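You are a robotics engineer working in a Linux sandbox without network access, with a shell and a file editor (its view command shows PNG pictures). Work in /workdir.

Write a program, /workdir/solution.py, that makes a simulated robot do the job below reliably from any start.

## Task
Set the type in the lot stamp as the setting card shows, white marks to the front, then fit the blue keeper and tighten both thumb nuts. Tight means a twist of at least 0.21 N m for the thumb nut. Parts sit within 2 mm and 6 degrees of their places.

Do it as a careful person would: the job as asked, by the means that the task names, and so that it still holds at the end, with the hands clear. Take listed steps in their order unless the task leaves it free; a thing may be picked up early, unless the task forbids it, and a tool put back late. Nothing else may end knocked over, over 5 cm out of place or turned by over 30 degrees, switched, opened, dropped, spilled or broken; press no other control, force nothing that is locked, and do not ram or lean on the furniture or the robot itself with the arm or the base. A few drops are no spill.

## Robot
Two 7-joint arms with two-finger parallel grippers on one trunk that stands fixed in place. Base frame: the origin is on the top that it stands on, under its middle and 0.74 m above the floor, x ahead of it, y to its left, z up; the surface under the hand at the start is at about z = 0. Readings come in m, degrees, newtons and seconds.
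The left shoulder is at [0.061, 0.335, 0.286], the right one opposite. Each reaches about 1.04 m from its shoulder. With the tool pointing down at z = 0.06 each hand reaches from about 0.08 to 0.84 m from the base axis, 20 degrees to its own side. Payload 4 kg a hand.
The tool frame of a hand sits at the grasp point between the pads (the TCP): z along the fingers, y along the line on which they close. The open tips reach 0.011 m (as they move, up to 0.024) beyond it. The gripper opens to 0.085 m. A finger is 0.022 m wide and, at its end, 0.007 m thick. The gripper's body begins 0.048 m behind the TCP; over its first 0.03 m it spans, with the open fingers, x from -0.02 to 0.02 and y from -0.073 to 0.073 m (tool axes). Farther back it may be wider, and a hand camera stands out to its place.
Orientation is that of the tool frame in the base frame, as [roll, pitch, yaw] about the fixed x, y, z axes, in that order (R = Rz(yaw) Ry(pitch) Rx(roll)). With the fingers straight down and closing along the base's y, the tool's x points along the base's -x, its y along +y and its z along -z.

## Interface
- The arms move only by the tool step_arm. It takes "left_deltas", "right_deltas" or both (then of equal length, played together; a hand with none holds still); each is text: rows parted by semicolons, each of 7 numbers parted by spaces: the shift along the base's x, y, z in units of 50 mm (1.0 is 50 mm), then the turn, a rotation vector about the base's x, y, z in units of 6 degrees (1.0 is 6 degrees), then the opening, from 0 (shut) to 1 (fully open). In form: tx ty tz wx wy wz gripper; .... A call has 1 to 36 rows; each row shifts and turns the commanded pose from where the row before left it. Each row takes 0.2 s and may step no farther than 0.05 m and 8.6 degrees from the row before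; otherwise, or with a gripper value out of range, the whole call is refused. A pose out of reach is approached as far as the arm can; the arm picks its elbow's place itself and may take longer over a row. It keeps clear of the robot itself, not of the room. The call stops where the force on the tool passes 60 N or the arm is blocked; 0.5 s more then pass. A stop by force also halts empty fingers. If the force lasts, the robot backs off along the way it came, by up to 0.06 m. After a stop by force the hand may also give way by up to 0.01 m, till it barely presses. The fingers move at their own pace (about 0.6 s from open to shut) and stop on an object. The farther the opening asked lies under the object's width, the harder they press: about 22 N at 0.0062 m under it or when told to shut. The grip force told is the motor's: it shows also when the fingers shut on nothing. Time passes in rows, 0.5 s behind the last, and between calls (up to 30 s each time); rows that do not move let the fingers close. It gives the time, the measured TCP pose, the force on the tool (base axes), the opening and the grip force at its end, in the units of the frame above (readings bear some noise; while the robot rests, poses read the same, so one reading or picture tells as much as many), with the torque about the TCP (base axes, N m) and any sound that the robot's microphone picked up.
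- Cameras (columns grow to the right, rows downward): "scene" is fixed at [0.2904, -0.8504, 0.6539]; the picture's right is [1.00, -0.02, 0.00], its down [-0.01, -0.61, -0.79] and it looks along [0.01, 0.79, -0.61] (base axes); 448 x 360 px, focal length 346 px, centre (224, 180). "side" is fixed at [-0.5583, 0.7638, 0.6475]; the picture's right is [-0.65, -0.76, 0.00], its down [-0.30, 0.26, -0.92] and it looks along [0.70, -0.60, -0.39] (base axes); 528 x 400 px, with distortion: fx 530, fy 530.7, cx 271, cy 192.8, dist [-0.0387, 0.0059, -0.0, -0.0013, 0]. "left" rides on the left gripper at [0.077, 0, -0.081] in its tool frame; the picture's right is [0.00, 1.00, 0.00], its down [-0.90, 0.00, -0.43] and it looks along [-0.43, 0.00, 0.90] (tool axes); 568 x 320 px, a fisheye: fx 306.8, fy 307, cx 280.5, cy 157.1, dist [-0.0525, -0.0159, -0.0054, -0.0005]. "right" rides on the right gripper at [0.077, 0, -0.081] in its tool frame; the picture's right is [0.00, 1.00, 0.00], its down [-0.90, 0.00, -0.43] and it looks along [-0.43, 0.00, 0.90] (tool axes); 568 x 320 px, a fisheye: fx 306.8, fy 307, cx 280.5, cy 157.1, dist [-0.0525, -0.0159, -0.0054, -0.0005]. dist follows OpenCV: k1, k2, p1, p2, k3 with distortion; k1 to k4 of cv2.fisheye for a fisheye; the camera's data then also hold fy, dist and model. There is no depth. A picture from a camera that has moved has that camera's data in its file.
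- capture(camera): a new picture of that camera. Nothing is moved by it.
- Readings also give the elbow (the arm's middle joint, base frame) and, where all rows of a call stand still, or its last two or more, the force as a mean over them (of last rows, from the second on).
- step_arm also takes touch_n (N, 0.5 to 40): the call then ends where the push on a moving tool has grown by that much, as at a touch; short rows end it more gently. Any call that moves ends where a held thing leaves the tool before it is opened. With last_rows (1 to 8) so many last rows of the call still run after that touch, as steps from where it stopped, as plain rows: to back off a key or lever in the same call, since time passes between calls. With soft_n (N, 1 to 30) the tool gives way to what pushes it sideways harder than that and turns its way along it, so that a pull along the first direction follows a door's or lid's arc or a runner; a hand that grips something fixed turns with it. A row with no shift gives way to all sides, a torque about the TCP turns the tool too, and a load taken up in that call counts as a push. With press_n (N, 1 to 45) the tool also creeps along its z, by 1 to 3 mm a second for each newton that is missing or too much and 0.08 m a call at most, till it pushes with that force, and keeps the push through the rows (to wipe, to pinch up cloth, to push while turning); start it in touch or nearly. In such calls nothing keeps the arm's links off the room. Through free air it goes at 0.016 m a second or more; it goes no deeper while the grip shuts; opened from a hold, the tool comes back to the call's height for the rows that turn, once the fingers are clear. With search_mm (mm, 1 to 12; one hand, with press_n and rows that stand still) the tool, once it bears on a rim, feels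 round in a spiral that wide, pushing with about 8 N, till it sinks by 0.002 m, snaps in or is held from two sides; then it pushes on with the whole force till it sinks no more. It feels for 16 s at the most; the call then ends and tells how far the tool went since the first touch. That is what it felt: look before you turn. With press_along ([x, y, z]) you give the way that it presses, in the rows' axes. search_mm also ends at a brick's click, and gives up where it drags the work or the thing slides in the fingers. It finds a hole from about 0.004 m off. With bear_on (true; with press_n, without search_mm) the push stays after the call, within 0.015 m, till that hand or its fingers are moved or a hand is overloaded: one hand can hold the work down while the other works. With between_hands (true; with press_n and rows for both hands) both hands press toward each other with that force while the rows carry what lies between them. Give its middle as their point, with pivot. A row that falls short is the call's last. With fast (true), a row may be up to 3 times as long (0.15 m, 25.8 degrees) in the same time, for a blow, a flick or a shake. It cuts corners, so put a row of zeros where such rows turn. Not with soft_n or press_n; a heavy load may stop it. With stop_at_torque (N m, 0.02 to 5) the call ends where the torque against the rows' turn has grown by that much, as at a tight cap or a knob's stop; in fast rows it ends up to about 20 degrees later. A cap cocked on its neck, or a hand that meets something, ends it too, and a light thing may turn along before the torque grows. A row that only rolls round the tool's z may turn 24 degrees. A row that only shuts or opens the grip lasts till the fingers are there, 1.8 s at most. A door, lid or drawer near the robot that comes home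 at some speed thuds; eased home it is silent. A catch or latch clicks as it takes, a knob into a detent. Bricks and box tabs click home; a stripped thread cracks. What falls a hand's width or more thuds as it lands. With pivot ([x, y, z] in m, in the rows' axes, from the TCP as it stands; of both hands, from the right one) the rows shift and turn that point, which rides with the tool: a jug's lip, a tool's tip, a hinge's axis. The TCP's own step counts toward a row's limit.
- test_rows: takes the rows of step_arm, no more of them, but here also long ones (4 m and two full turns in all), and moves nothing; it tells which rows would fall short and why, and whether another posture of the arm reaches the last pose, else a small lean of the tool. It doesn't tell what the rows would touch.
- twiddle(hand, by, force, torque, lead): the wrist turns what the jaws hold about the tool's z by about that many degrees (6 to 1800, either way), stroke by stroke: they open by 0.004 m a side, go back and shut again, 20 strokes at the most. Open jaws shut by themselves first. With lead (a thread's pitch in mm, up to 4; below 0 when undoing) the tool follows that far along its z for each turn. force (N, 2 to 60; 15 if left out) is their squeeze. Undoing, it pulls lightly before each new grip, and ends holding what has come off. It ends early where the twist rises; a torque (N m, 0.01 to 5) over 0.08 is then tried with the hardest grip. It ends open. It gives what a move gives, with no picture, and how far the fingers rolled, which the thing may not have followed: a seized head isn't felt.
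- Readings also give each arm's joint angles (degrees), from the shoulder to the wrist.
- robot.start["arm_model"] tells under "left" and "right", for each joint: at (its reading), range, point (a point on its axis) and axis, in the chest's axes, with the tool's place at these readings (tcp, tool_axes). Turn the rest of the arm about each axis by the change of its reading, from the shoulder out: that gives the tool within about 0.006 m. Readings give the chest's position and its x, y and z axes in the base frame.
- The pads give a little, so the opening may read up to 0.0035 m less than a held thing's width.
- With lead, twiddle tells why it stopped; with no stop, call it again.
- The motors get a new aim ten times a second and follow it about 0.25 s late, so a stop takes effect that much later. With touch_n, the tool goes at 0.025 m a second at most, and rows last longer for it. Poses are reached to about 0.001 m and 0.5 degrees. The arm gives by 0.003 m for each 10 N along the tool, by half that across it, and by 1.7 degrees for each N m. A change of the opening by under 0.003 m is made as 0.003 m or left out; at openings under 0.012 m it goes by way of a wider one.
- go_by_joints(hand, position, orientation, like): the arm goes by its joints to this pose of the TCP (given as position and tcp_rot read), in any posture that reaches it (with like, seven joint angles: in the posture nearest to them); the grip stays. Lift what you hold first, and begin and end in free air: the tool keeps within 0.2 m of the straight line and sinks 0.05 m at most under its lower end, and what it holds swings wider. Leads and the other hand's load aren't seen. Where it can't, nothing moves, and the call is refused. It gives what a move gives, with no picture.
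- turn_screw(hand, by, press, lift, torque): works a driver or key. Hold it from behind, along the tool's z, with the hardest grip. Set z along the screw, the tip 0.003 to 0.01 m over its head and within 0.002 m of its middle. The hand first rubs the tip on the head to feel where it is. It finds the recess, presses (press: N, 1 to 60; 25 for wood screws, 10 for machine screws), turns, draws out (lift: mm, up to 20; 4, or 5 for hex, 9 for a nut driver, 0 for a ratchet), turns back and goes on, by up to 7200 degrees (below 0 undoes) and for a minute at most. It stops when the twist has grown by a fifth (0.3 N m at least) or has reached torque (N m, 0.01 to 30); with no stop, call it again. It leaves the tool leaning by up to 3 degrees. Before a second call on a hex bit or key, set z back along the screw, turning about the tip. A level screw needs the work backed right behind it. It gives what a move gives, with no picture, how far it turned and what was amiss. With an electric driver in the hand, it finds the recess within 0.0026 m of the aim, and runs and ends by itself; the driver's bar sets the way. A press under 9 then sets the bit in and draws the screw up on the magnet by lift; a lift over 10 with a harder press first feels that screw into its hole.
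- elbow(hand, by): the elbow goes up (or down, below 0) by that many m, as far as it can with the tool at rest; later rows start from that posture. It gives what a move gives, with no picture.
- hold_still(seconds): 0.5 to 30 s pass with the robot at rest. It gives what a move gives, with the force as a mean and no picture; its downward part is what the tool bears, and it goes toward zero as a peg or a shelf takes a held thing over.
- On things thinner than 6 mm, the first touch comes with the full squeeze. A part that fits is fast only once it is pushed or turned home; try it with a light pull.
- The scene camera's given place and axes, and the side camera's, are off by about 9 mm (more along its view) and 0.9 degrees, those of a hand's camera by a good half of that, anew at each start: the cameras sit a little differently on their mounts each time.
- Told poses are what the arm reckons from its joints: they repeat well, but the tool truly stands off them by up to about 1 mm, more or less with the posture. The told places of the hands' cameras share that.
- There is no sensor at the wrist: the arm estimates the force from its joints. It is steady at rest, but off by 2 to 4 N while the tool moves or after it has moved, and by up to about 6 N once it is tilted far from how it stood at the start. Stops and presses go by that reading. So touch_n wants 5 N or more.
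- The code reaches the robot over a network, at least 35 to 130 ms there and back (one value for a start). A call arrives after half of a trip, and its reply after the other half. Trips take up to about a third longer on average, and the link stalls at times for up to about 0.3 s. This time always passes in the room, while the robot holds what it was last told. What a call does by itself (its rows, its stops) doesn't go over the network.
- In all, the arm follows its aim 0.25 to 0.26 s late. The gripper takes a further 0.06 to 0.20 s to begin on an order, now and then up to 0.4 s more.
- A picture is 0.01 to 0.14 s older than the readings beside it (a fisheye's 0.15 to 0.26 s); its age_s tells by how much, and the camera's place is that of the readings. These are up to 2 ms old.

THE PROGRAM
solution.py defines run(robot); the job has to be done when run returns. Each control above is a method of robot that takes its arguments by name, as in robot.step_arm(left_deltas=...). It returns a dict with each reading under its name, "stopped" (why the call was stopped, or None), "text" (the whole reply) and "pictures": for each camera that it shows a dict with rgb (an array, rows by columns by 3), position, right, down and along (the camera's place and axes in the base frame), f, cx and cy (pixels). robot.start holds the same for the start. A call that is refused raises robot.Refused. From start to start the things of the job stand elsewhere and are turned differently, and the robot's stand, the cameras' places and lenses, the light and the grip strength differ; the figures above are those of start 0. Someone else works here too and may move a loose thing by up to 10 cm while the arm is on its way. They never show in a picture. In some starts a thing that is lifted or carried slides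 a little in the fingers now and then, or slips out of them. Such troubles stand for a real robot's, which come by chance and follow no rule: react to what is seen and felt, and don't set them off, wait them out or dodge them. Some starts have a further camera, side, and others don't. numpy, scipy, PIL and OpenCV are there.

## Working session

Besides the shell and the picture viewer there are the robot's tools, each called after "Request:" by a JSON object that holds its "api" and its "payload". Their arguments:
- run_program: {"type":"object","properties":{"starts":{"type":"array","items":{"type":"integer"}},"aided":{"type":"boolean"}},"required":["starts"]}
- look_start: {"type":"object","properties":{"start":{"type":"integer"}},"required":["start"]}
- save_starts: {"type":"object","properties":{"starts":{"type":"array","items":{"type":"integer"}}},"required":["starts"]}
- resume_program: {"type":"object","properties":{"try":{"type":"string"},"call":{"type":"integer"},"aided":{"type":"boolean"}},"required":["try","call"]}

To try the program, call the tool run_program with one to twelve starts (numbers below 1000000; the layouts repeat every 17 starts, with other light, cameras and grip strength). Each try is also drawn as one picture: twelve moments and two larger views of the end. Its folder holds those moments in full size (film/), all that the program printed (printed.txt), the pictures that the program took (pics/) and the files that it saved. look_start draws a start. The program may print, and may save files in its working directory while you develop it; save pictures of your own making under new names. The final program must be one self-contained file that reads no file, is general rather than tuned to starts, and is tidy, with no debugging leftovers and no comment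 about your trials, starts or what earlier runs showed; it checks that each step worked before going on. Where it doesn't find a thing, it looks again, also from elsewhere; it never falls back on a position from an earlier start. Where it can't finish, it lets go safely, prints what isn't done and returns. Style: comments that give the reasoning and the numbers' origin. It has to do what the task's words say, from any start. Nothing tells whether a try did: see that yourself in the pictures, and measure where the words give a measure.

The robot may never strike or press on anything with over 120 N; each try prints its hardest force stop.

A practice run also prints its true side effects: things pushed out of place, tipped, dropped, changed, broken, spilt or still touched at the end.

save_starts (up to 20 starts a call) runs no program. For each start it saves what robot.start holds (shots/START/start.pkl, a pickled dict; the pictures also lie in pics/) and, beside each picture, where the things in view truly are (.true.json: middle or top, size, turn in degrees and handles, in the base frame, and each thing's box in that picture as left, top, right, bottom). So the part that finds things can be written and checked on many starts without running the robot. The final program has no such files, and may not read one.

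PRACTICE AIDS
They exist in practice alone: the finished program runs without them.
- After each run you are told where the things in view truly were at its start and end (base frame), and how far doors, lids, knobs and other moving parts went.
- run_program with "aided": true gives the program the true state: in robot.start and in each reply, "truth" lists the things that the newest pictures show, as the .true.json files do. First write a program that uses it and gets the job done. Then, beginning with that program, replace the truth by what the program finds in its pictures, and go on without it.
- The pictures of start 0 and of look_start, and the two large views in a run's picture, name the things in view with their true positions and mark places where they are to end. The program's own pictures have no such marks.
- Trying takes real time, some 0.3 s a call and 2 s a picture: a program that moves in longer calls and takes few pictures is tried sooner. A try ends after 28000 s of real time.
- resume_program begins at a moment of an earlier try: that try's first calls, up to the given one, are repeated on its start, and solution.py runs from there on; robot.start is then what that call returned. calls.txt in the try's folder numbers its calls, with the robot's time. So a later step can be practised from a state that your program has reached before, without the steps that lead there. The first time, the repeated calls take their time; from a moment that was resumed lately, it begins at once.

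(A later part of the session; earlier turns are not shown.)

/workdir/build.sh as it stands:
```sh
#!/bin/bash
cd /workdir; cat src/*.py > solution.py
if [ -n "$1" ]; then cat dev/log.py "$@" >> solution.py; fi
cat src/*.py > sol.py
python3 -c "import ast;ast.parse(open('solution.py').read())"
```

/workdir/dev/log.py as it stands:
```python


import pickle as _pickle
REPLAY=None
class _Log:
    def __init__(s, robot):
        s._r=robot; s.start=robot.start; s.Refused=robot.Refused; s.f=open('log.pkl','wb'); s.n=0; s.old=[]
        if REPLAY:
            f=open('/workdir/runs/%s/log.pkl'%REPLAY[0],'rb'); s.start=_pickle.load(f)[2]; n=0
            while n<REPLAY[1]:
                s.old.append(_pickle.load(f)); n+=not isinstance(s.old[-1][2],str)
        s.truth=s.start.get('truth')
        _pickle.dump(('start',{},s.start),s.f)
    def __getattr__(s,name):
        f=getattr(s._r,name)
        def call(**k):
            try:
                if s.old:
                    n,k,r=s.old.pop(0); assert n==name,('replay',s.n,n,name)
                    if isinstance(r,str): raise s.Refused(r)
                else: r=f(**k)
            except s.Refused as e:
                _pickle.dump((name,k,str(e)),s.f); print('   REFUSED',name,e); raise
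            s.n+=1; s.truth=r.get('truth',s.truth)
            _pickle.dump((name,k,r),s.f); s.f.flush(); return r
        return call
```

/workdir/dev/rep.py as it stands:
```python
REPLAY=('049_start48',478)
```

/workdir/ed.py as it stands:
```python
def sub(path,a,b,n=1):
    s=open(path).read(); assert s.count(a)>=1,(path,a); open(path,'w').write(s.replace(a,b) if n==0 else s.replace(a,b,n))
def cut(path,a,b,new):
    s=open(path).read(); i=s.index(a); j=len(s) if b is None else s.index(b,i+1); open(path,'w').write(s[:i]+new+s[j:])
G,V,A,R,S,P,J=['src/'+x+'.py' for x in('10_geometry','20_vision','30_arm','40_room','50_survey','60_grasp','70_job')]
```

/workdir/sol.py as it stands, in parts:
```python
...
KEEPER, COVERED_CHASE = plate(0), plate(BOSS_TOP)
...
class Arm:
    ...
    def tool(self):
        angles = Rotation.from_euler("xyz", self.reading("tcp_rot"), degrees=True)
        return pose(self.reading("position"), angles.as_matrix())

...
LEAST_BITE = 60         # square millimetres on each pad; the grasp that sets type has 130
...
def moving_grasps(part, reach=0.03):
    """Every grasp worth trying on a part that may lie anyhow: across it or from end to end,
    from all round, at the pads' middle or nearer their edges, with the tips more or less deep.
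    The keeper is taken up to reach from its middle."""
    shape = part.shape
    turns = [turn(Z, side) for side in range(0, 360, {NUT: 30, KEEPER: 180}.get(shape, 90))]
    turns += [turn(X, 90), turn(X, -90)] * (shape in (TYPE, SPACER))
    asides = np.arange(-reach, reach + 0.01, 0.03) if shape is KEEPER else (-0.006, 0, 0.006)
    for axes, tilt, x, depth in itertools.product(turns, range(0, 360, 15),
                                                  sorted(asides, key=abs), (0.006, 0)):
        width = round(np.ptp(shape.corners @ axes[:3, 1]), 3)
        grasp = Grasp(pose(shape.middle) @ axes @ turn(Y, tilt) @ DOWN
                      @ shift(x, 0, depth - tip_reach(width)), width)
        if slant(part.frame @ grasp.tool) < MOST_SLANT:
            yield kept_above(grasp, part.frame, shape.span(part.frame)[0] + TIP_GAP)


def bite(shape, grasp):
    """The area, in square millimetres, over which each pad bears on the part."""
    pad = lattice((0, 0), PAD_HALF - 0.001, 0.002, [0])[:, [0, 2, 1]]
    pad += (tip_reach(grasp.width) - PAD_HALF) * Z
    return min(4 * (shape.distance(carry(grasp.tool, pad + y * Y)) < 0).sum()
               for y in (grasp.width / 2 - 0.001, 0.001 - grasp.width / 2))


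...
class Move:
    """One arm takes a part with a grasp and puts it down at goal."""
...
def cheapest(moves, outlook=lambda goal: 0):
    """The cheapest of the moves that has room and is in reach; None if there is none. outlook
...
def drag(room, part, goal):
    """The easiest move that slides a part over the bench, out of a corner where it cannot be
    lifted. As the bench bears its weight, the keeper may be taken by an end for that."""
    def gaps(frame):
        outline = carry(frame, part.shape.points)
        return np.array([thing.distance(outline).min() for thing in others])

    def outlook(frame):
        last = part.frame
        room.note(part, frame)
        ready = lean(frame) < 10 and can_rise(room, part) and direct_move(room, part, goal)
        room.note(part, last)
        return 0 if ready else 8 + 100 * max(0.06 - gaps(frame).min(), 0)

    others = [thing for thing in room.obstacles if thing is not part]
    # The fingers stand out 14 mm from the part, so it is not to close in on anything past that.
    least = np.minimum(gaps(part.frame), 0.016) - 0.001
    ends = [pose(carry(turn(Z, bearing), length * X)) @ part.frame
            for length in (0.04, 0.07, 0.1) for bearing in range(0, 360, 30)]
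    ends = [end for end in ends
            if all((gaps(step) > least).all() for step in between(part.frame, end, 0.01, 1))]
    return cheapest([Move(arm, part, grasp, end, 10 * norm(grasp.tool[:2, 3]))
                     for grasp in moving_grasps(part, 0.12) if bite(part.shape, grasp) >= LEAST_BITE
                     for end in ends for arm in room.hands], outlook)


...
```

```bash
cd /workdir && export OMP_NUM_THREADS=1 OPENBLAS_NUM_THREADS=1 && cat > e.py <<'E'
from ed import *
sub(P,'''    asides = np.arange(-reach, reach + 0.01, 0.03) if shape is KEEPER else (-0.006, 0, 0.006)
    for axes, tilt, x, depth in itertools.product(turns, range(0, 360, 15),
                                                  sorted(asides, key=abs), (0.006, 0)):''','''    asides, depths = (-0.006, 0, 0.006), (0.006, 0)
    if shape is KEEPER:
        # It is so thin that tips which reach only to its middle ride up over its edges.
        asides, depths = np.arange(-reach, reach + 0.01, 0.03), (0.006,)
    for axes, tilt, x, depth in itertools.product(turns, range(0, 360, 15),
                                                  sorted(asides, key=abs), depths):''')
sub(P,'''    return cheapest([Move(arm, part, grasp, end, 10 * norm(grasp.tool[:2, 3]))
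                     for grasp in moving_grasps(part, 0.12) if bite(part.shape, grasp) >= LEAST_BITE
                     for end in ends for arm in room.hands], outlook)''','''    grasps = [(grasp, bite(part.shape, grasp)) for grasp in moving_grasps(part, 0.12)]
    return cheapest([Move(arm, part, grasp, end, 100 / area + 10 * norm(grasp.tool[:2, 3]))
                     for grasp, area in grasps if area >= LEAST_BITE
                     for end in ends for arm in room.hands], outlook)''')
E
python3 e.py && ./build.sh dev/trace.py dev/rep.py && (timeout 500 python3 dry2.py keeper 200 0 run) 2>&1 | tail -40
```

```text
3 13 (0.171, -0.06, -46) r0/0DRAG@0 r0/0@0 7s
4 12 (0.102, -0.048, -71) l0/0DRAG@90 l10/10@0 3s
10 13 (0.188, -0.061, -46) r0/0DRAG@0 r0/0@0 2s
11 2 (0.09, 0.009, 84) r0/0DRAG@120 r0/0@0 2s
14 2 (0.113, 0.072, 84) r0/0DRAG@60 r0/0@0 5s
22 13 (0.178, -0.105, -46) r0/0DRAG@-30 r0/0@0 12s
33 14 (0.1, 0.023, -81) r0/0DRAG@-120 r0/0@0 2s
37 2 (0.143, -0.029, 84) r0/0DRAG@120 r0/0@0 5s
38 4 (0.127, -0.004, 100) r0/0DRAG@120 r0/0@0 3s
39 16 (0.081, 0.057, 102) r0/0DRAG@120 r0/0@0 2s
47 1 (0.144, -0.001, 72) r15/15*@28 r0/0DRAG@60 r20/20@1 4s
48 2 (0.108, -0.031, 84) r0/0DRAG@120 r0/0@0 3s
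59 13 (0.186, -0.114, -46) r0/0DRAG@-30 r0/0@0 17s
65 2 (0.104, 0.002, 84) r0/0DRAG@120 r0/0@0 2s
66 16 (0.112, 0.027, 102) r0/0DRAG@120 r20/20@-1 8s
71 16 (0.093, 0.03, 102) r0/0DRAG@90 r0/0@0 2s
74 3 (0.104, -0.008, -67) l0/0DRAG@120 l20/20@1 3s
93 16 (0.055, 0.101, 102) r0/0DRAG@30 r10/10@0 2s
97 2 (0.101, 0.038, 84) r0/0DRAG@90 r10/10@0 2s
107 1 (0.135, -0.002, 72) r0/0DRAG@90 r0/0@0 3s
121 4 (0.1, -0.002, 100) r0/0DRAG@120 r0/0@0 2s
125 7 (0.142, 0.005, 101) r0/0DRAG@-90 r0/0@0 3s
128 12 (0.128, -0.085, -71) l0/0DRAG@30 l0/0@0 3s
148 1 (0.112, 0.012, 72) r0/0DRAG@90 r20/20@1 2s
151 12 (0.112, -0.046, -71) l0/0DRAG@90 l10/10@0 2s
159 14 (0.131, 0.034, -81) r0/0DRAG@-90 r0/0@0 3s
160 1 (0.09, 0.034, 72) r0/0DRAG@90 r20/20@1 2s
161 16 (0.119, 0.015, 102) r0/0DRAG@120 r10/10@0 9s
165 9 (0.131, 0.004, -70) r0/0DRAG@90 r0/0@0 8s
175 12 (0.121, -0.117, -71) l0/0DRAG@0 l0/0@0 2s
182 13 (0.163, -0.068, -46) r0/0DRAG@0 r0/0@0 7s
keeper none 0 direct 162 of 200
```

Request:
{"api": "resume_program", "payload": {"try": "049_start48", "call": 478}}

```text
start 48: the program ran to its end; ended at 1450 s after 150 calls; force stops 0; side effects: none; picture: runs/052_start48/film.png
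truly, at the start (base frame, m): letter p type middle [0.405, -0.288, 0.027], turned -90.0 degrees; figure seven type middle [0.405, 0.354, 0.027], turned -90.0 degrees; brass spacer middle [0.237, -0.438, 0.017], turned -35.0 degrees; figure two type middle [0.295, 0.312, 0.027], turned -90.0 degrees; figure five type middle [0.295, 0.186, 0.027], turned -90.0 degrees; figure four type middle [0.295, 0.228, 0.027], turned -90.0 degrees; figure three type middle [0.295, 0.27, 0.027], turned -90.0 degrees; brass spacer middle [0.282, -0.07, 0.017], turned -8.0 degrees; letter g type middle [0.405, 0.228, 0.027], turned -90.0 degrees; letter r type middle [0.405, -0.33, 0.027], turned -90.0 degrees; letter k type middle [0.405, -0.246, 0.027], turned -90.0 degrees; figure one type middle [0.295, 0.354, 0.027], turned -90.0 degrees; keeper plate middle [0.186, 0.062, 0.004], turned -81.0 degrees; thumb nut middle [0.295, -0.182, 0.008], turned 19.0 degrees; thumb nut middle [0.16, -0.265, 0.008], turned -158.0 degrees; letter j type middle [0.405, 0.186, 0.027], turned -90.0 degrees
truly, at the end (base frame, m): letter p type middle [0.375, -0.123, 0.039], turned -90.0 degrees; figure seven type middle [0.375, -0.106, 0.039], turned -90.0 degrees; brass spacer middle [0.375, -0.089, 0.037], turned -90.0 degrees; figure two type middle [0.375, -0.072, 0.039], turned -90.0 degrees; figure five type middle [0.375, -0.055, 0.039], turned -90.0 degrees; figure four type middle [0.375, -0.038, 0.039], turned -90.0 degrees; figure three type middle [0.375, -0.021, 0.039], turned -90.0 degrees; brass spacer middle [0.375, -0.004, 0.037], turned 90.0 degrees; letter g type middle [0.375, 0.013, 0.039], turned -90.0 degrees; letter r type middle [0.375, 0.03, 0.039], turned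 -90.0 degrees; letter k type middle [0.375, 0.047, 0.039], turned -89.0 degrees; figure one type middle [0.375, 0.064, 0.039], turned -90.0 degrees; keeper plate middle [0.375, -0.03, 0.05], turned 90.0 degrees; thumb nut middle [0.375, -0.152, 0.062], turned -95.0 degrees; thumb nut middle [0.375, 0.092, 0.062], turned 100.0 degrees; type chase middle [0.375, -0.03, 0.033], turned -90.0 degrees
Trying again for the keeper: the fingers met something at the keeper.
The stamp is set, the keeper is on and both nuts are tight.
```

```bash
cd /workdir && grep -A24 "recognise KEEPER n=2 cov 2.85" runs/052_start48/trace.txt | cut -c1-220; ./build.sh dev/trace.py
```

```text
 776.8 #474 recognise KEEPER n=2 cov 2.85 sup 0.96 (-55.1 -233.8 0.0|-171.5 0.0)
 776.8 #474 relocate 
 776.8 #474 recover 
 787.4 #478 locate_chase sup 0.89 0.89 0.89 0.90 (375.3, -29.6, -89.94)
 787.4 #478 next_move == the keeper keeper right 0/0 DETOUR drag (-55.2 -234.0 0.0|-171.6 0.0) -> (-115.9 -268.9 0.0|-171.6 0.0) @(90.0 0.0 23.1|0.0 180.0 0.0)
 823.1 #482 confirm True (-55.5 -234.1 0.0|-171.5 0.0) sup 0.88 like 0.98
 827.5 #486 confirm True (-55.1 -233.9 0.0|-171.6 0.0) sup 0.84 like 0.97
 842.9 #494 locate_chase sup 0.87 0.88 0.87 0.87 (375.2, -29.8, -89.89)
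 842.9 #494 next_move == the keeper keeper right 0/0 
 850.1 #498 confirm True (-116.4 -267.1 0.0|-171.4 0.0) sup 0.88 like 0.99
 854.9 #502 confirm True (-116.4 -267.2 0.0|-171.4 0.0) sup 0.79 like 1.00
 860.6 #505 lift hold (-0.1 -0.0 -23.5|0.0 -0.2 0.0) w 44.1
 868.8 #509 sight_load (-0.5 -0.1 100.9|-0.0 0.5) hold (-0.1 -0.1 -23.5|-0.0 -0.2 -0.1) sup 0.80 like 0.98
 868.8 #509 sight_seat sup  chase (375.2, -29.8, -89.89)
 871.6 #512 sight_load (-0.0 -0.2 70.1|0.0 0.1) hold (-0.1 -0.1 -23.5|-0.0 -0.3 -0.1) sup 0.74 like 0.99
 871.6 #512 sight_seat sup  chase (375.2, -29.8, -89.89)
 875.8 #513 insert (0.1 -0.3 46.2|0.0 0.1) F [0.6, -1.2, -3.0]
 879.8 #517 confirm True (0.0 -0.1 46.0|0.0 0.0) sup 1.00 like 0.99
 879.8 #517 next_move == the left thumb nut thumb nut right 30/30 DETOUR
 897.3 #522 confirm True (235.1 -215.2 0.0|82.0 0.0) sup 0.98 0.52 like 1.00
 902.2 #526 confirm True (234.6 -214.8 0.0|82.0 0.0) sup 0.88 0.18 like 0.94
 907.1 #529 lift hold (11.7 0.0 -25.1|7.8 -29.0 -29.3) w 27.9
 921.3 #536 put_down 
 921.3 #536 next_move == the left thumb nut thumb nut right 0/0 
 925.5 #540 confirm True (80.2 -100.8 0.0|179.6 0.0) sup 0.96 0.46 like 0.99
```

Request:
{"api": "run_program", "payload": {"starts": [53,54,55,56,57,58,59,60,61,62,63,64]}}

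```text
start 53: the program ran to its end; ended at 1380 s after 584 calls; force stops 0; side effects: none; picture: runs/053_start53/film.png
truly, at the start (base frame, m): letter p type middle [0.405, -0.288, 0.027], turned -90.0 degrees; figure seven type middle [0.405, 0.354, 0.027], turned -90.0 degrees; brass spacer middle [0.341, -0.463, 0.017], turned 83.0 degrees; figure two type middle [0.295, 0.312, 0.027], turned -90.0 degrees; figure five type middle [0.295, 0.186, 0.027], turned -90.0 degrees; figure four type middle [0.295, 0.228, 0.027], turned -90.0 degrees; figure three type middle [0.295, 0.27, 0.027], turned -90.0 degrees; brass spacer middle [0.484, -0.338, 0.017], turned 83.0 degrees; letter g type middle [0.405, 0.228, 0.027], turned -90.0 degrees; letter r type middle [0.405, -0.33, 0.027], turned -90.0 degrees; letter k type middle [0.405, -0.246, 0.027], turned -90.0 degrees; figure one type middle [0.295, 0.354, 0.027], turned -90.0 degrees; keeper plate middle [0.166, 0.009, 0.004], turned 84.0 degrees; thumb nut middle [0.278, -0.147, 0.008], turned -53.0 degrees; thumb nut middle [0.329, -0.236, 0.008], turned -44.0 degrees; setting card middle [0.563, 0.087, 0.133], turned -95.0 degrees
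truly, at the end (base frame, m): letter p type middle [0.375, -0.123, 0.039], turned -90.0 degrees; figure seven type middle [0.375, -0.106, 0.039], turned -90.0 degrees; brass spacer middle [0.375, -0.004, 0.037], turned 90.0 degrees; figure two type middle [0.375, -0.072, 0.039], turned -90.0 degrees; figure five type middle [0.375, -0.055, 0.039], turned -90.0 degrees; figure four type middle [0.375, -0.038, 0.039], turned -90.0 degrees; figure three type middle [0.375, -0.021, 0.039], turned -90.0 degrees; brass spacer middle [0.375, -0.09, 0.037], turned 90.0 degrees; letter g type middle [0.375, 0.013, 0.039], turned -90.0 degrees; letter r type middle [0.375, 0.03, 0.039], turned -91.0 degrees; letter k type middle [0.375, 0.047, 0.039], turned -90.0 degrees; figure one type middle [0.375, 0.064, 0.039], turned -90.0 degrees; keeper plate middle [0.376, -0.03, 0.05], turned 90.0 degrees; thumb nut middle [0.375, 0.092, 0.062], turned -157.0 degrees; thumb nut middle [0.375, -0.152, 0.062], turned -160.0 degrees; type chase middle [0.375, -0.03, 0.033], turned -90.0 degrees
The stamp is set, the keeper is on and both nuts are tight.

start 54: the program ran to its end; ended at 1297 s after 596 calls; force stops 0; side effects: none; picture: runs/053_start54/film.png
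truly, at the start (base frame, m): letter p type middle [0.405, -0.288, 0.027], turned -90.0 degrees; figure seven type middle [0.405, 0.354, 0.027], turned -90.0 degrees; brass spacer middle [0.286, -0.148, 0.017], turned -107.0 degrees; figure two type middle [0.295, 0.312, 0.027], turned -90.0 degrees; figure five type middle [0.295, 0.186, 0.027], turned -90.0 degrees; figure four type middle [0.295, 0.228, 0.027], turned -90.0 degrees; figure three type middle [0.295, 0.27, 0.027], turned -90.0 degrees; brass spacer middle [0.227, -0.161, 0.017], turned 90.0 degrees; letter g type middle [0.405, 0.228, 0.027], turned -90.0 degrees; letter r type middle [0.405, -0.33, 0.027], turned -90.0 degrees; letter k type middle [0.405, -0.246, 0.027], turned -90.0 degrees; figure one type middle [0.295, 0.354, 0.027], turned -90.0 degrees; keeper plate middle [0.184, 0.002, 0.004], turned -67.0 degrees; thumb nut middle [0.351, -0.272, 0.008], turned -85.0 degrees; thumb nut middle [0.337, -0.378, 0.008], turned -39.0 degrees; letter j type middle [0.405, 0.186, 0.027], turned -90.0 degrees
truly, at the end (base frame, m): letter p type middle [0.375, -0.123, 0.039], turned -90.0 degrees; figure seven type middle [0.375, -0.106, 0.039], turned -90.0 degrees; brass spacer middle [0.375, -0.089, 0.037], turned -90.0 degrees; figure two type middle [0.375, -0.072, 0.039], turned -90.0 degrees; figure five type middle [0.375, -0.055, 0.039], turned -90.0 degrees; figure four type middle [0.375, -0.038, 0.039], turned -90.0 degrees; figure three type middle [0.375, -0.022, 0.039], turned -90.0 degrees; brass spacer middle [0.375, -0.004, 0.037], turned -90.0 degrees; letter g type middle [0.375, 0.012, 0.039], turned -90.0 degrees; letter r type middle [0.375, 0.03, 0.039], turned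 -90.0 degrees; letter k type middle [0.375, 0.046, 0.039], turned -90.0 degrees; figure one type middle [0.375, 0.064, 0.039], turned -90.0 degrees; keeper plate middle [0.375, -0.029, 0.05], turned -90.0 degrees; thumb nut middle [0.375, 0.092, 0.062], turned 137.0 degrees; thumb nut middle [0.375, -0.152, 0.062], turned -156.0 degrees; type chase middle [0.375, -0.03, 0.033], turned -90.0 degrees
Trying again for the keeper: the keeper has slipped out of the fingers.
The stamp is set, the keeper is on and both nuts are tight.

start 55: the program ran to its end; ended at 1251 s after 554 calls; force stops 0; side effects: none; picture: runs/053_start55/film.png
truly, at the start (base frame, m): letter p type middle [0.355, -0.238, 0.027], turned -90.0 degrees; figure seven type middle [0.355, 0.404, 0.027], turned -90.0 degrees; brass spacer middle [0.204, -0.197, 0.017], turned 75.0 degrees; figure two type middle [0.245, 0.362, 0.027], turned -90.0 degrees; figure five type middle [0.245, 0.236, 0.027], turned -90.0 degrees; figure four type middle [0.245, 0.278, 0.027], turned -90.0 degrees; figure three type middle [0.245, 0.32, 0.027], turned -90.0 degrees; brass spacer middle [0.202, -0.316, 0.017], turned 81.0 degrees; letter g type middle [0.355, 0.278, 0.027], turned -90.0 degrees; letter r type middle [0.355, -0.28, 0.027], turned -90.0 degrees; letter k type middle [0.355, -0.196, 0.027], turned -90.0 degrees; figure one type middle [0.245, 0.404, 0.027], turned -90.0 degrees; keeper plate middle [0.127, -0.087, 0.004], turned 100.0 degrees; thumb nut middle [0.26, -0.137, 0.008], turned -98.0 degrees; thumb nut middle [0.267, -0.26, 0.008], turned 0.0 degrees; setting card middle [0.526, 0.009, 0.133], turned -92.0 degrees
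truly, at the end (base frame, m): letter p type middle [0.325, -0.073, 0.039], turned -90.0 degrees; figure seven type middle [0.325, -0.056, 0.039], turned -90.0 degrees; brass spacer middle [0.325, 0.045, 0.037], turned -90.0 degrees; figure two type middle [0.325, -0.023, 0.039], turned -90.0 degrees; figure five type middle [0.325, -0.006, 0.039], turned -90.0 degrees; figure four type middle [0.325, 0.011, 0.039], turned -91.0 degrees; figure three type middle [0.324, 0.028, 0.039], turned -90.0 degrees; brass spacer middle [0.325, -0.04, 0.037], turned -90.0 degrees; letter g type middle [0.325, 0.063, 0.039], turned -90.0 degrees; letter r type middle [0.325, 0.079, 0.039], turned -90.0 degrees; letter k type middle [0.325, 0.096, 0.039], turned -91.0 degrees; figure one type middle [0.325, 0.113, 0.039], turned -90.0 degrees; keeper plate middle [0.325, 0.021, 0.05], turned 90.0 degrees; thumb nut middle [0.325, -0.102, 0.062], turned 147.0 degrees; thumb nut middle [0.325, 0.142, 0.062], turned -112.0 degrees; type chase middle [0.325, 0.02, 0.033], turned -90.0 degrees
The stamp is set, the keeper is on and both nuts are tight.

start 56: the program ran to its end; ended at 1515 s after 596 calls; force stops 0; side effects: none; picture: runs/053_start56/film.png
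truly, at the start (base frame, m): letter p type middle [0.405, -0.388, 0.027], turned -90.0 degrees; figure seven type middle [0.405, 0.254, 0.027], turned -90.0 degrees; brass spacer middle [0.371, -0.448, 0.017], turned -30.0 degrees; figure two type middle [0.295, 0.212, 0.027], turned -90.0 degrees; figure five type middle [0.295, 0.086, 0.027], turned -90.0 degrees; figure four type middle [0.295, 0.128, 0.027], turned -90.0 degrees; figure three type middle [0.295, 0.17, 0.027], turned -90.0 degrees; brass spacer middle [0.214, -0.314, 0.017], turned -148.0 degrees; letter g type middle [0.405, 0.128, 0.027], turned -90.0 degrees; letter r type middle [0.405, -0.43, 0.027], turned -90.0 degrees; letter k type middle [0.405, -0.346, 0.027], turned -90.0 degrees; figure one type middle [0.295, 0.254, 0.027], turned -90.0 degrees; keeper plate middle [0.263, -0.09, 0.004], turned -77.0 degrees; thumb nut middle [0.313, -0.3, 0.008], turned -66.0 degrees; thumb nut middle [0.32, -0.444, 0.008], turned -31.0 degrees; setting card middle [0.564, -0.029, 0.133], turned -84.0 degrees
truly, at the end (base frame, m): letter p type middle [0.375, -0.223, 0.039], turned -90.0 degrees; figure seven type middle [0.375, -0.207, 0.039], turned -90.0 degrees; brass spacer middle [0.375, -0.105, 0.037], turned 90.0 degrees; figure two type middle [0.375, -0.172, 0.039], turned -90.0 degrees; figure five type middle [0.375, -0.155, 0.039], turned -90.0 degrees; figure four type middle [0.375, -0.139, 0.039], turned -89.0 degrees; figure three type middle [0.375, -0.121, 0.039], turned -89.0 degrees; brass spacer middle [0.375, -0.19, 0.037], turned 90.0 degrees; letter g type middle [0.375, -0.087, 0.039], turned -89.0 degrees; letter r type middle [0.375, -0.07, 0.039], turned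 -90.0 degrees; letter k type middle [0.375, -0.053, 0.039], turned -90.0 degrees; figure one type middle [0.375, -0.037, 0.039], turned -90.0 degrees; keeper plate middle [0.375, -0.129, 0.05], turned 90.0 degrees; thumb nut middle [0.375, -0.252, 0.062], turned -177.0 degrees; thumb nut middle [0.375, -0.008, 0.062], turned -149.0 degrees; type chase middle [0.375, -0.13, 0.033], turned -90.0 degrees
The stamp is set, the keeper is on and both nuts are tight.

start 57: the program ran to its end; ended at 1286 s after 547 calls; force stops 0; side effects: none; picture: runs/053_start57/film.png
truly, at the start (base frame, m): letter p type middle [0.405, -0.338, 0.027], turned -90.0 degrees; figure seven type middle [0.405, 0.304, 0.027], turned -90.0 degrees; brass spacer middle [0.482, -0.084, 0.017], turned -50.0 degrees; figure two type middle [0.295, 0.262, 0.027], turned -90.0 degrees; figure five type middle [0.295, 0.136, 0.027], turned -90.0 degrees; figure four type middle [0.295, 0.178, 0.027], turned -90.0 degrees; figure three type middle [0.295, 0.22, 0.027], turned -90.0 degrees; brass spacer middle [0.354, -0.323, 0.017], turned 102.0 degrees; letter g type middle [0.405, 0.178, 0.027], turned -90.0 degrees; letter r type middle [0.405, -0.38, 0.027], turned -90.0 degrees; letter k type middle [0.405, -0.296, 0.027], turned -90.0 degrees; figure one type middle [0.295, 0.304, 0.027], turned -90.0 degrees; keeper plate middle [0.246, -0.075, 0.004], turned -67.0 degrees; thumb nut middle [0.227, -0.249, 0.008], turned -115.0 degrees; thumb nut middle [0.215, -0.355, 0.008], turned -67.0 degrees; setting card middle [0.628, -0.025, 0.133], turned -91.0 degrees
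truly, at the end (base frame, m): letter p type middle [0.375, -0.173, 0.039], turned -90.0 degrees; figure seven type middle [0.375, -0.156, 0.039], turned -90.0 degrees; brass spacer middle [0.375, -0.139, 0.037], turned 90.0 degrees; figure two type middle [0.375, -0.122, 0.039], turned -90.0 degrees; figure five type middle [0.375, -0.105, 0.039], turned -90.0 degrees; figure four type middle [0.375, -0.088, 0.039], turned -89.0 degrees; figure three type middle [0.375, -0.071, 0.039], turned -90.0 degrees; brass spacer middle [0.375, -0.054, 0.037], turned -90.0 degrees; letter g type middle [0.375, -0.037, 0.039], turned -89.0 degrees; letter r type middle [0.375, -0.02, 0.039], turned -91.0 degrees; letter k type middle [0.374, -0.003, 0.039], turned -90.0 degrees; figure one type middle [0.375, 0.014, 0.039], turned -90.0 degrees; keeper plate middle [0.375, -0.08, 0.05], turned 90.0 degrees; thumb nut middle [0.375, 0.042, 0.062], turned 128.0 degrees; thumb nut middle [0.375, -0.202, 0.062], turned 180.0 degrees; type chase middle [0.375, -0.08, 0.033], turned -90.0 degrees
The stamp is set, the keeper is on and both nuts are tight.

start 58: the program ran to its end; ended at 1192 s after 540 calls; force stops 0; side effects: none; picture: runs/053_start58/film.png
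truly, at the start (base frame, m): letter p type middle [0.405, -0.288, 0.027], turned -90.0 degrees; figure seven type middle [0.405, 0.354, 0.027], turned -90.0 degrees; brass spacer middle [0.218, -0.293, 0.017], turned -141.0 degrees; figure two type middle [0.295, 0.312, 0.027], turned -90.0 degrees; figure five type middle [0.295, 0.186, 0.027], turned -90.0 degrees; figure four type middle [0.295, 0.228, 0.027], turned -90.0 degrees; figure three type middle [0.295, 0.27, 0.027], turned -90.0 degrees; brass spacer middle [0.257, -0.175, 0.017], turned -28.0 degrees; letter g type middle [0.405, 0.228, 0.027], turned -90.0 degrees; letter r type middle [0.405, -0.33, 0.027], turned -90.0 degrees; letter k type middle [0.405, -0.246, 0.027], turned -90.0 degrees; figure one type middle [0.295, 0.354, 0.027], turned -90.0 degrees; keeper plate middle [0.205, 0.002, 0.004], turned 101.0 degrees; thumb nut middle [0.279, -0.247, 0.008], turned 124.0 degrees; thumb nut middle [0.341, -0.286, 0.008], turned -63.0 degrees; setting card middle [0.564, 0.051, 0.133], turned -96.0 degrees
truly, at the end (base frame, m): letter p type middle [0.375, -0.123, 0.039], turned -91.0 degrees; figure seven type middle [0.375, -0.107, 0.039], turned -90.0 degrees; brass spacer middle [0.375, -0.005, 0.037], turned 90.0 degrees; figure two type middle [0.375, -0.073, 0.039], turned -90.0 degrees; figure five type middle [0.375, -0.055, 0.039], turned -90.0 degrees; figure four type middle [0.375, -0.039, 0.039], turned -90.0 degrees; figure three type middle [0.375, -0.022, 0.039], turned -90.0 degrees; brass spacer middle [0.375, -0.09, 0.037], turned -90.0 degrees; letter g type middle [0.375, 0.012, 0.039], turned -90.0 degrees; letter r type middle [0.375, 0.029, 0.039], turned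 -90.0 degrees; letter k type middle [0.375, 0.046, 0.039], turned -90.0 degrees; figure one type middle [0.375, 0.063, 0.039], turned -90.0 degrees; keeper plate middle [0.375, -0.03, 0.05], turned -90.0 degrees; thumb nut middle [0.375, -0.152, 0.062], turned 17.0 degrees; thumb nut middle [0.375, 0.092, 0.062], turned 177.0 degrees; type chase middle [0.375, -0.03, 0.033], turned -90.0 degrees
The stamp is set, the keeper is on and both nuts are tight.

start 59: the program ran to its end; ended at 1302 s after 560 calls; force stops 0; side effects: none; picture: runs/053_start59/film.png
truly, at the start (base frame, m): letter p type middle [0.405, -0.288, 0.027], turned -90.0 degrees; figure seven type middle [0.405, 0.354, 0.027], turned -90.0 degrees; brass spacer middle [0.534, -0.437, 0.017], turned -90.0 degrees; figure two type middle [0.295, 0.312, 0.027], turned -90.0 degrees; figure five type middle [0.295, 0.186, 0.027], turned -90.0 degrees; figure four type middle [0.295, 0.228, 0.027], turned -90.0 degrees; figure three type middle [0.295, 0.27, 0.027], turned -90.0 degrees; brass spacer middle [0.368, -0.213, 0.017], turned 92.0 degrees; letter g type middle [0.405, 0.228, 0.027], turned -90.0 degrees; letter r type middle [0.405, -0.33, 0.027], turned -90.0 degrees; letter k type middle [0.405, -0.246, 0.027], turned -90.0 degrees; figure one type middle [0.295, 0.354, 0.027], turned -90.0 degrees; keeper plate middle [0.24, -0.065, 0.004], turned -98.0 degrees; thumb nut middle [0.311, -0.262, 0.008], turned -87.0 degrees; thumb nut middle [0.242, -0.276, 0.008], turned -39.0 degrees; letter j type middle [0.405, 0.186, 0.027], turned -90.0 degrees
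truly, at the end (base frame, m): letter p type middle [0.375, -0.123, 0.039], turned -89.0 degrees; figure seven type middle [0.375, -0.106, 0.039], turned -89.0 degrees; brass spacer middle [0.375, -0.089, 0.037], turned -90.0 degrees; figure two type middle [0.375, -0.072, 0.039], turned -90.0 degrees; figure five type middle [0.375, -0.055, 0.039], turned -90.0 degrees; figure four type middle [0.375, -0.038, 0.039], turned -90.0 degrees; figure three type middle [0.375, -0.021, 0.039], turned -89.0 degrees; brass spacer middle [0.375, -0.004, 0.037], turned -90.0 degrees; letter g type middle [0.375, 0.013, 0.039], turned -91.0 degrees; letter r type middle [0.375, 0.03, 0.039], turned -90.0 degrees; letter k type middle [0.375, 0.047, 0.039], turned -91.0 degrees; figure one type middle [0.375, 0.064, 0.039], turned -90.0 degrees; keeper plate middle [0.375, -0.029, 0.05], turned 90.0 degrees; thumb nut middle [0.375, -0.152, 0.062], turned 159.0 degrees; thumb nut middle [0.375, 0.092, 0.062], turned -146.0 degrees; type chase middle [0.375, -0.03, 0.033], turned -90.0 degrees
The stamp is set, the keeper is on and both nuts are tight.

start 60: the program ran to its end; ended at 1484 s after 654 calls; force stops 0; side effects: none; picture: runs/053_start60/film.png
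truly, at the start (base frame, m): letter p type middle [0.405, -0.238, 0.027], turned -90.0 degrees; figure seven type middle [0.405, 0.404, 0.027], turned -90.0 degrees; brass spacer middle [0.443, 0.013, 0.017], turned 113.0 degrees; figure two type middle [0.295, 0.362, 0.027], turned -90.0 degrees; figure five type middle [0.295, 0.236, 0.027], turned -90.0 degrees; figure four type middle [0.295, 0.278, 0.027], turned -90.0 degrees; figure three type middle [0.295, 0.32, 0.027], turned -90.0 degrees; brass spacer middle [0.284, -0.151, 0.017], turned 125.0 degrees; letter g type middle [0.405, 0.278, 0.027], turned -90.0 degrees; letter r type middle [0.405, -0.28, 0.027], turned -90.0 degrees; letter k type middle [0.405, -0.196, 0.027], turned -90.0 degrees; figure one type middle [0.295, 0.404, 0.027], turned -90.0 degrees; keeper plate middle [0.207, 0.044, 0.004], turned -70.0 degrees; thumb nut middle [0.234, -0.191, 0.008], turned -114.0 degrees; thumb nut middle [0.264, -0.269, 0.008], turned -61.0 degrees; setting card middle [0.619, -0.093, 0.133], turned -94.0 degrees
truly, at the end (base frame, m): letter p type middle [0.375, -0.074, 0.039], turned -89.0 degrees; figure seven type middle [0.375, -0.056, 0.039], turned -91.0 degrees; brass spacer middle [0.375, 0.046, 0.037], turned 90.0 degrees; figure two type middle [0.375, -0.023, 0.039], turned -90.0 degrees; figure five type middle [0.375, -0.005, 0.039], turned -90.0 degrees; figure four type middle [0.375, 0.012, 0.039], turned -90.0 degrees; figure three type middle [0.375, 0.029, 0.039], turned -90.0 degrees; brass spacer middle [0.375, -0.039, 0.037], turned 90.0 degrees; letter g type middle [0.375, 0.063, 0.039], turned -90.0 degrees; letter r type middle [0.375, 0.08, 0.039], turned -90.0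 degrees; letter k type middle [0.375, 0.097, 0.039], turned -90.0 degrees; figure one type middle [0.375, 0.114, 0.039], turned -90.0 degrees; keeper plate middle [0.375, 0.02, 0.05], turned 90.0 degrees; thumb nut middle [0.375, 0.142, 0.062], turned 128.0 degrees; thumb nut middle [0.375, -0.102, 0.062], turned -174.0 degrees; type chase middle [0.375, 0.02, 0.033], turned -90.0 degrees
Trying again for pocket 3: the piece of type has slipped out of the fingers.
The stamp is set, the keeper is on and both nuts are tight.

start 61: the program ran to its end; ended at 865 s after 468 calls; force stops 0; side effects: ls spacer0 is still touched; picture: runs/053_start61/film.png
truly, at the start (base frame, m): letter p type middle [0.224, -0.066, 0.027], turned -135.0 degrees; figure seven type middle [0.678, 0.388, 0.027], turned -135.0 degrees; brass spacer middle [0.09, -0.063, 0.017], turned -131.0 degrees; figure two type middle [0.571, 0.436, 0.027], turned -135.0 degrees; figure five type middle [0.482, 0.347, 0.027], turned -135.0 degrees; figure four type middle [0.511, 0.377, 0.027], turned -135.0 degrees; figure three type middle [0.541, 0.406, 0.027], turned -135.0 degrees; brass spacer middle [0.12, -0.08, 0.01], turned 40.0 degrees; letter g type middle [0.589, 0.299, 0.027], turned -135.0 degrees; letter r type middle [0.194, -0.096, 0.027], turned -135.0 degrees; letter k type middle [0.254, -0.036, 0.027], turned -135.0 degrees; figure one type middle [0.6, 0.466, 0.027], turned -135.0 degrees; keeper plate middle [0.268, 0.386, 0.004], turned 9.0 degrees; thumb nut middle [0.211, 0.074, 0.008], turned -155.0 degrees; thumb nut middle [0.123, 0.069, 0.008], turned 55.0 degrees; setting card middle [0.49, -0.034, 0.133], turned -131.0 degrees
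truly, at the end (base frame, m): letter p type middle [0.224, -0.066, 0.027], turned -135.0 degrees; figure seven type middle [0.678, 0.388, 0.027], turned -135.0 degrees; brass spacer middle [0.089, -0.062, 0.122], turned -130.0 degrees; figure two type middle [0.356, 0.108, 0.039], turned -135.0 degrees; figure five type middle [0.368, 0.12, 0.039], turned -135.0 degrees; figure four type middle [0.38, 0.132, 0.039], turned -135.0 degrees; figure three type middle [0.392, 0.144, 0.039], turned -135.0 degrees; brass spacer middle [0.403, 0.156, 0.037], turned -135.0 degrees; letter g type middle [0.416, 0.168, 0.039], turned -136.0 degrees; letter r type middle [0.428, 0.18, 0.039], turned -135.0 degrees; letter k type middle [0.44, 0.192, 0.039], turned -135.0 degrees; figure one type middle [0.452, 0.204, 0.039], turned -135.0 degrees; keeper plate middle [0.268, 0.386, 0.004], turned 9.0 degrees; thumb nut middle [0.211, 0.074, 0.008], turned -155.0 degrees; thumb nut middle [0.123, 0.069, 0.008], turned 55.0 degrees; setting card middle [0.49, -0.034, 0.133], turned -131.0 degrees
Trying again for pocket 5: the fingers did not close on the spacer.
Trying again for pocket 10: the left arm did not arrive: it fell short.
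While freeing the hand: the left arm did not arrive: it fell short.
While freeing the hand: the left arm did not arrive: it fell short.
Stopped, because the hand cannot be freed. Not done: pocket 10, pocket 11, pocket 12, the keeper, the left thumb nut, the right thumb nut.
The left hand is not clear: the left arm did not arrive: it fell short.

start 62: the program ran to its end; ended at 1399 s after 623 calls; force stops 0; side effects: none; picture: runs/053_start62/film.png
truly, at the start (base frame, m): letter p type middle [0.405, -0.388, 0.027], turned -90.0 degrees; figure seven type middle [0.405, 0.254, 0.027], turned -90.0 degrees; brass spacer middle [0.263, -0.245, 0.014], turned -167.0 degrees; figure two type middle [0.295, 0.212, 0.027], turned -90.0 degrees; figure five type middle [0.295, 0.086, 0.027], turned -90.0 degrees; figure four type middle [0.295, 0.128, 0.027], turned -90.0 degrees; figure three type middle [0.295, 0.17, 0.027], turned -90.0 degrees; brass spacer middle [0.455, -0.308, 0.017], turned -28.0 degrees; letter g type middle [0.405, 0.128, 0.027], turned -90.0 degrees; letter r type middle [0.405, -0.43, 0.027], turned -90.0 degrees; letter k type middle [0.405, -0.346, 0.027], turned -90.0 degrees; figure one type middle [0.295, 0.254, 0.027], turned -90.0 degrees; keeper plate middle [0.257, -0.187, 0.004], turned -78.0 degrees; thumb nut middle [0.171, -0.243, 0.008], turned -98.0 degrees; thumb nut middle [0.207, -0.43, 0.008], turned -86.0 degrees; setting card middle [0.589, -0.101, 0.133], turned -92.0 degrees
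truly, at the end (base frame, m): letter p type middle [0.375, -0.223, 0.039], turned -90.0 degrees; figure seven type middle [0.375, -0.206, 0.039], turned -89.0 degrees; brass spacer middle [0.375, -0.104, 0.037], turned 90.0 degrees; figure two type middle [0.375, -0.172, 0.039], turned -89.0 degrees; figure five type middle [0.375, -0.156, 0.039], turned -89.0 degrees; figure four type middle [0.375, -0.139, 0.039], turned -90.0 degrees; figure three type middle [0.375, -0.122, 0.039], turned -90.0 degrees; brass spacer middle [0.375, -0.19, 0.037], turned 90.0 degrees; letter g type middle [0.375, -0.087, 0.039], turned -90.0 degrees; letter r type middle [0.375, -0.07, 0.039], turned -90.0 degrees; letter k type middle [0.375, -0.053, 0.039], turned -90.0 degrees; figure one type middle [0.375, -0.036, 0.039], turned -90.0 degrees; keeper plate middle [0.375, -0.129, 0.05], turned 90.0 degrees; thumb nut middle [0.375, -0.008, 0.062], turned 146.0 degrees; thumb nut middle [0.375, -0.252, 0.062], turned 161.0 degrees; type chase middle [0.375, -0.13, 0.033], turned -90.0 degrees
The stamp is set, the keeper is on and both nuts are tight.

start 63: the program ran to its end; ended at 1319 s after 575 calls; force stops 0; side effects: none; picture: runs/053_start63/film.png
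truly, at the start (base frame, m): letter p type middle [0.355, -0.388, 0.027], turned -90.0 degrees; figure seven type middle [0.355, 0.254, 0.027], turned -90.0 degrees; brass spacer middle [0.448, -0.362, 0.017], turned -30.0 degrees; figure two type middle [0.245, 0.212, 0.027], turned -90.0 degrees; figure five type middle [0.245, 0.086, 0.027], turned -90.0 degrees; figure four type middle [0.245, 0.128, 0.027], turned -90.0 degrees; figure three type middle [0.245, 0.17, 0.027], turned -90.0 degrees; brass spacer middle [0.289, -0.546, 0.017], turned 105.0 degrees; letter g type middle [0.355, 0.128, 0.027], turned -90.0 degrees; letter r type middle [0.355, -0.43, 0.027], turned -90.0 degrees; letter k type middle [0.355, -0.346, 0.027], turned -90.0 degrees; figure one type middle [0.245, 0.254, 0.027], turned -90.0 degrees; keeper plate middle [0.165, -0.11, 0.004], turned -71.0 degrees; thumb nut middle [0.141, -0.287, 0.008], turned -118.0 degrees; thumb nut middle [0.217, -0.463, 0.008], turned -82.0 degrees; letter j type middle [0.355, 0.086, 0.027], turned -90.0 degrees
truly, at the end (base frame, m): letter p type middle [0.325, -0.223, 0.039], turned -90.0 degrees; figure seven type middle [0.325, -0.206, 0.039], turned -90.0 degrees; brass spacer middle [0.325, -0.105, 0.037], turned 90.0 degrees; figure two type middle [0.325, -0.172, 0.039], turned -90.0 degrees; figure five type middle [0.325, -0.155, 0.039], turned -90.0 degrees; figure four type middle [0.325, -0.138, 0.039], turned -90.0 degrees; figure three type middle [0.325, -0.121, 0.039], turned -91.0 degrees; brass spacer middle [0.325, -0.189, 0.037], turned -90.0 degrees; letter g type middle [0.325, -0.087, 0.039], turned -90.0 degrees; letter r type middle [0.325, -0.07, 0.039], turned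 -90.0 degrees; letter k type middle [0.325, -0.053, 0.039], turned -90.0 degrees; figure one type middle [0.325, -0.036, 0.039], turned -90.0 degrees; keeper plate middle [0.326, -0.13, 0.05], turned 90.0 degrees; thumb nut middle [0.325, -0.008, 0.062], turned 130.0 degrees; thumb nut middle [0.325, -0.252, 0.062], turned 160.0 degrees; type chase middle [0.325, -0.13, 0.033], turned -90.0 degrees
The stamp is set, the keeper is on and both nuts are tight.

start 64: the program ran to its end; ended at 1250 s after 547 calls; force stops 0; side effects: none; picture: runs/053_start64/film.png
truly, at the start (base frame, m): letter p type middle [0.405, -0.388, 0.027], turned -90.0 degrees; figure seven type middle [0.405, 0.254, 0.027], turned -90.0 degrees; brass spacer middle [0.568, -0.452, 0.017], turned 98.0 degrees; figure two type middle [0.295, 0.212, 0.027], turned -90.0 degrees; figure five type middle [0.295, 0.086, 0.027], turned -90.0 degrees; figure four type middle [0.295, 0.128, 0.027], turned -90.0 degrees; figure three type middle [0.295, 0.17, 0.027], turned -90.0 degrees; brass spacer middle [0.494, -0.364, 0.017], turned -160.0 degrees; letter g type middle [0.405, 0.128, 0.027], turned -90.0 degrees; letter r type middle [0.405, -0.43, 0.027], turned -90.0 degrees; letter k type middle [0.405, -0.346, 0.027], turned -90.0 degrees; figure one type middle [0.295, 0.254, 0.027], turned -90.0 degrees; keeper plate middle [0.164, -0.148, 0.004], turned -46.0 degrees; thumb nut middle [0.28, -0.294, 0.008], turned -86.0 degrees; thumb nut middle [0.322, -0.485, 0.008], turned 126.0 degrees; setting card middle [0.596, -0.081, 0.133], turned -100.0 degrees
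truly, at the end (base frame, m): letter p type middle [0.375, -0.224, 0.039], turned -91.0 degrees; figure seven type middle [0.375, -0.206, 0.039], turned -90.0 degrees; brass spacer middle [0.375, -0.189, 0.037], turned 90.0 degrees; figure two type middle [0.375, -0.172, 0.039], turned -90.0 degrees; figure five type middle [0.375, -0.155, 0.039], turned -90.0 degrees; figure four type middle [0.375, -0.138, 0.039], turned -90.0 degrees; figure three type middle [0.375, -0.121, 0.039], turned -90.0 degrees; brass spacer middle [0.375, -0.104, 0.037], turned -90.0 degrees; letter g type middle [0.375, -0.087, 0.039], turned -90.0 degrees; letter r type middle [0.375, -0.07, 0.039], turned -90.0 degrees; letter k type middle [0.375, -0.053, 0.039], turned -90.0 degrees; figure one type middle [0.375, -0.036, 0.039], turned -91.0 degrees; keeper plate middle [0.375, -0.13, 0.05], turned 90.0 degrees; thumb nut middle [0.375, -0.008, 0.062], turned 160.0 degrees; thumb nut middle [0.375, -0.252, 0.062], turned 13.0 degrees; type chase middle [0.375, -0.13, 0.033], turned -90.0 degrees
The stamp is set, the keeper is on and both nuts are tight.
```

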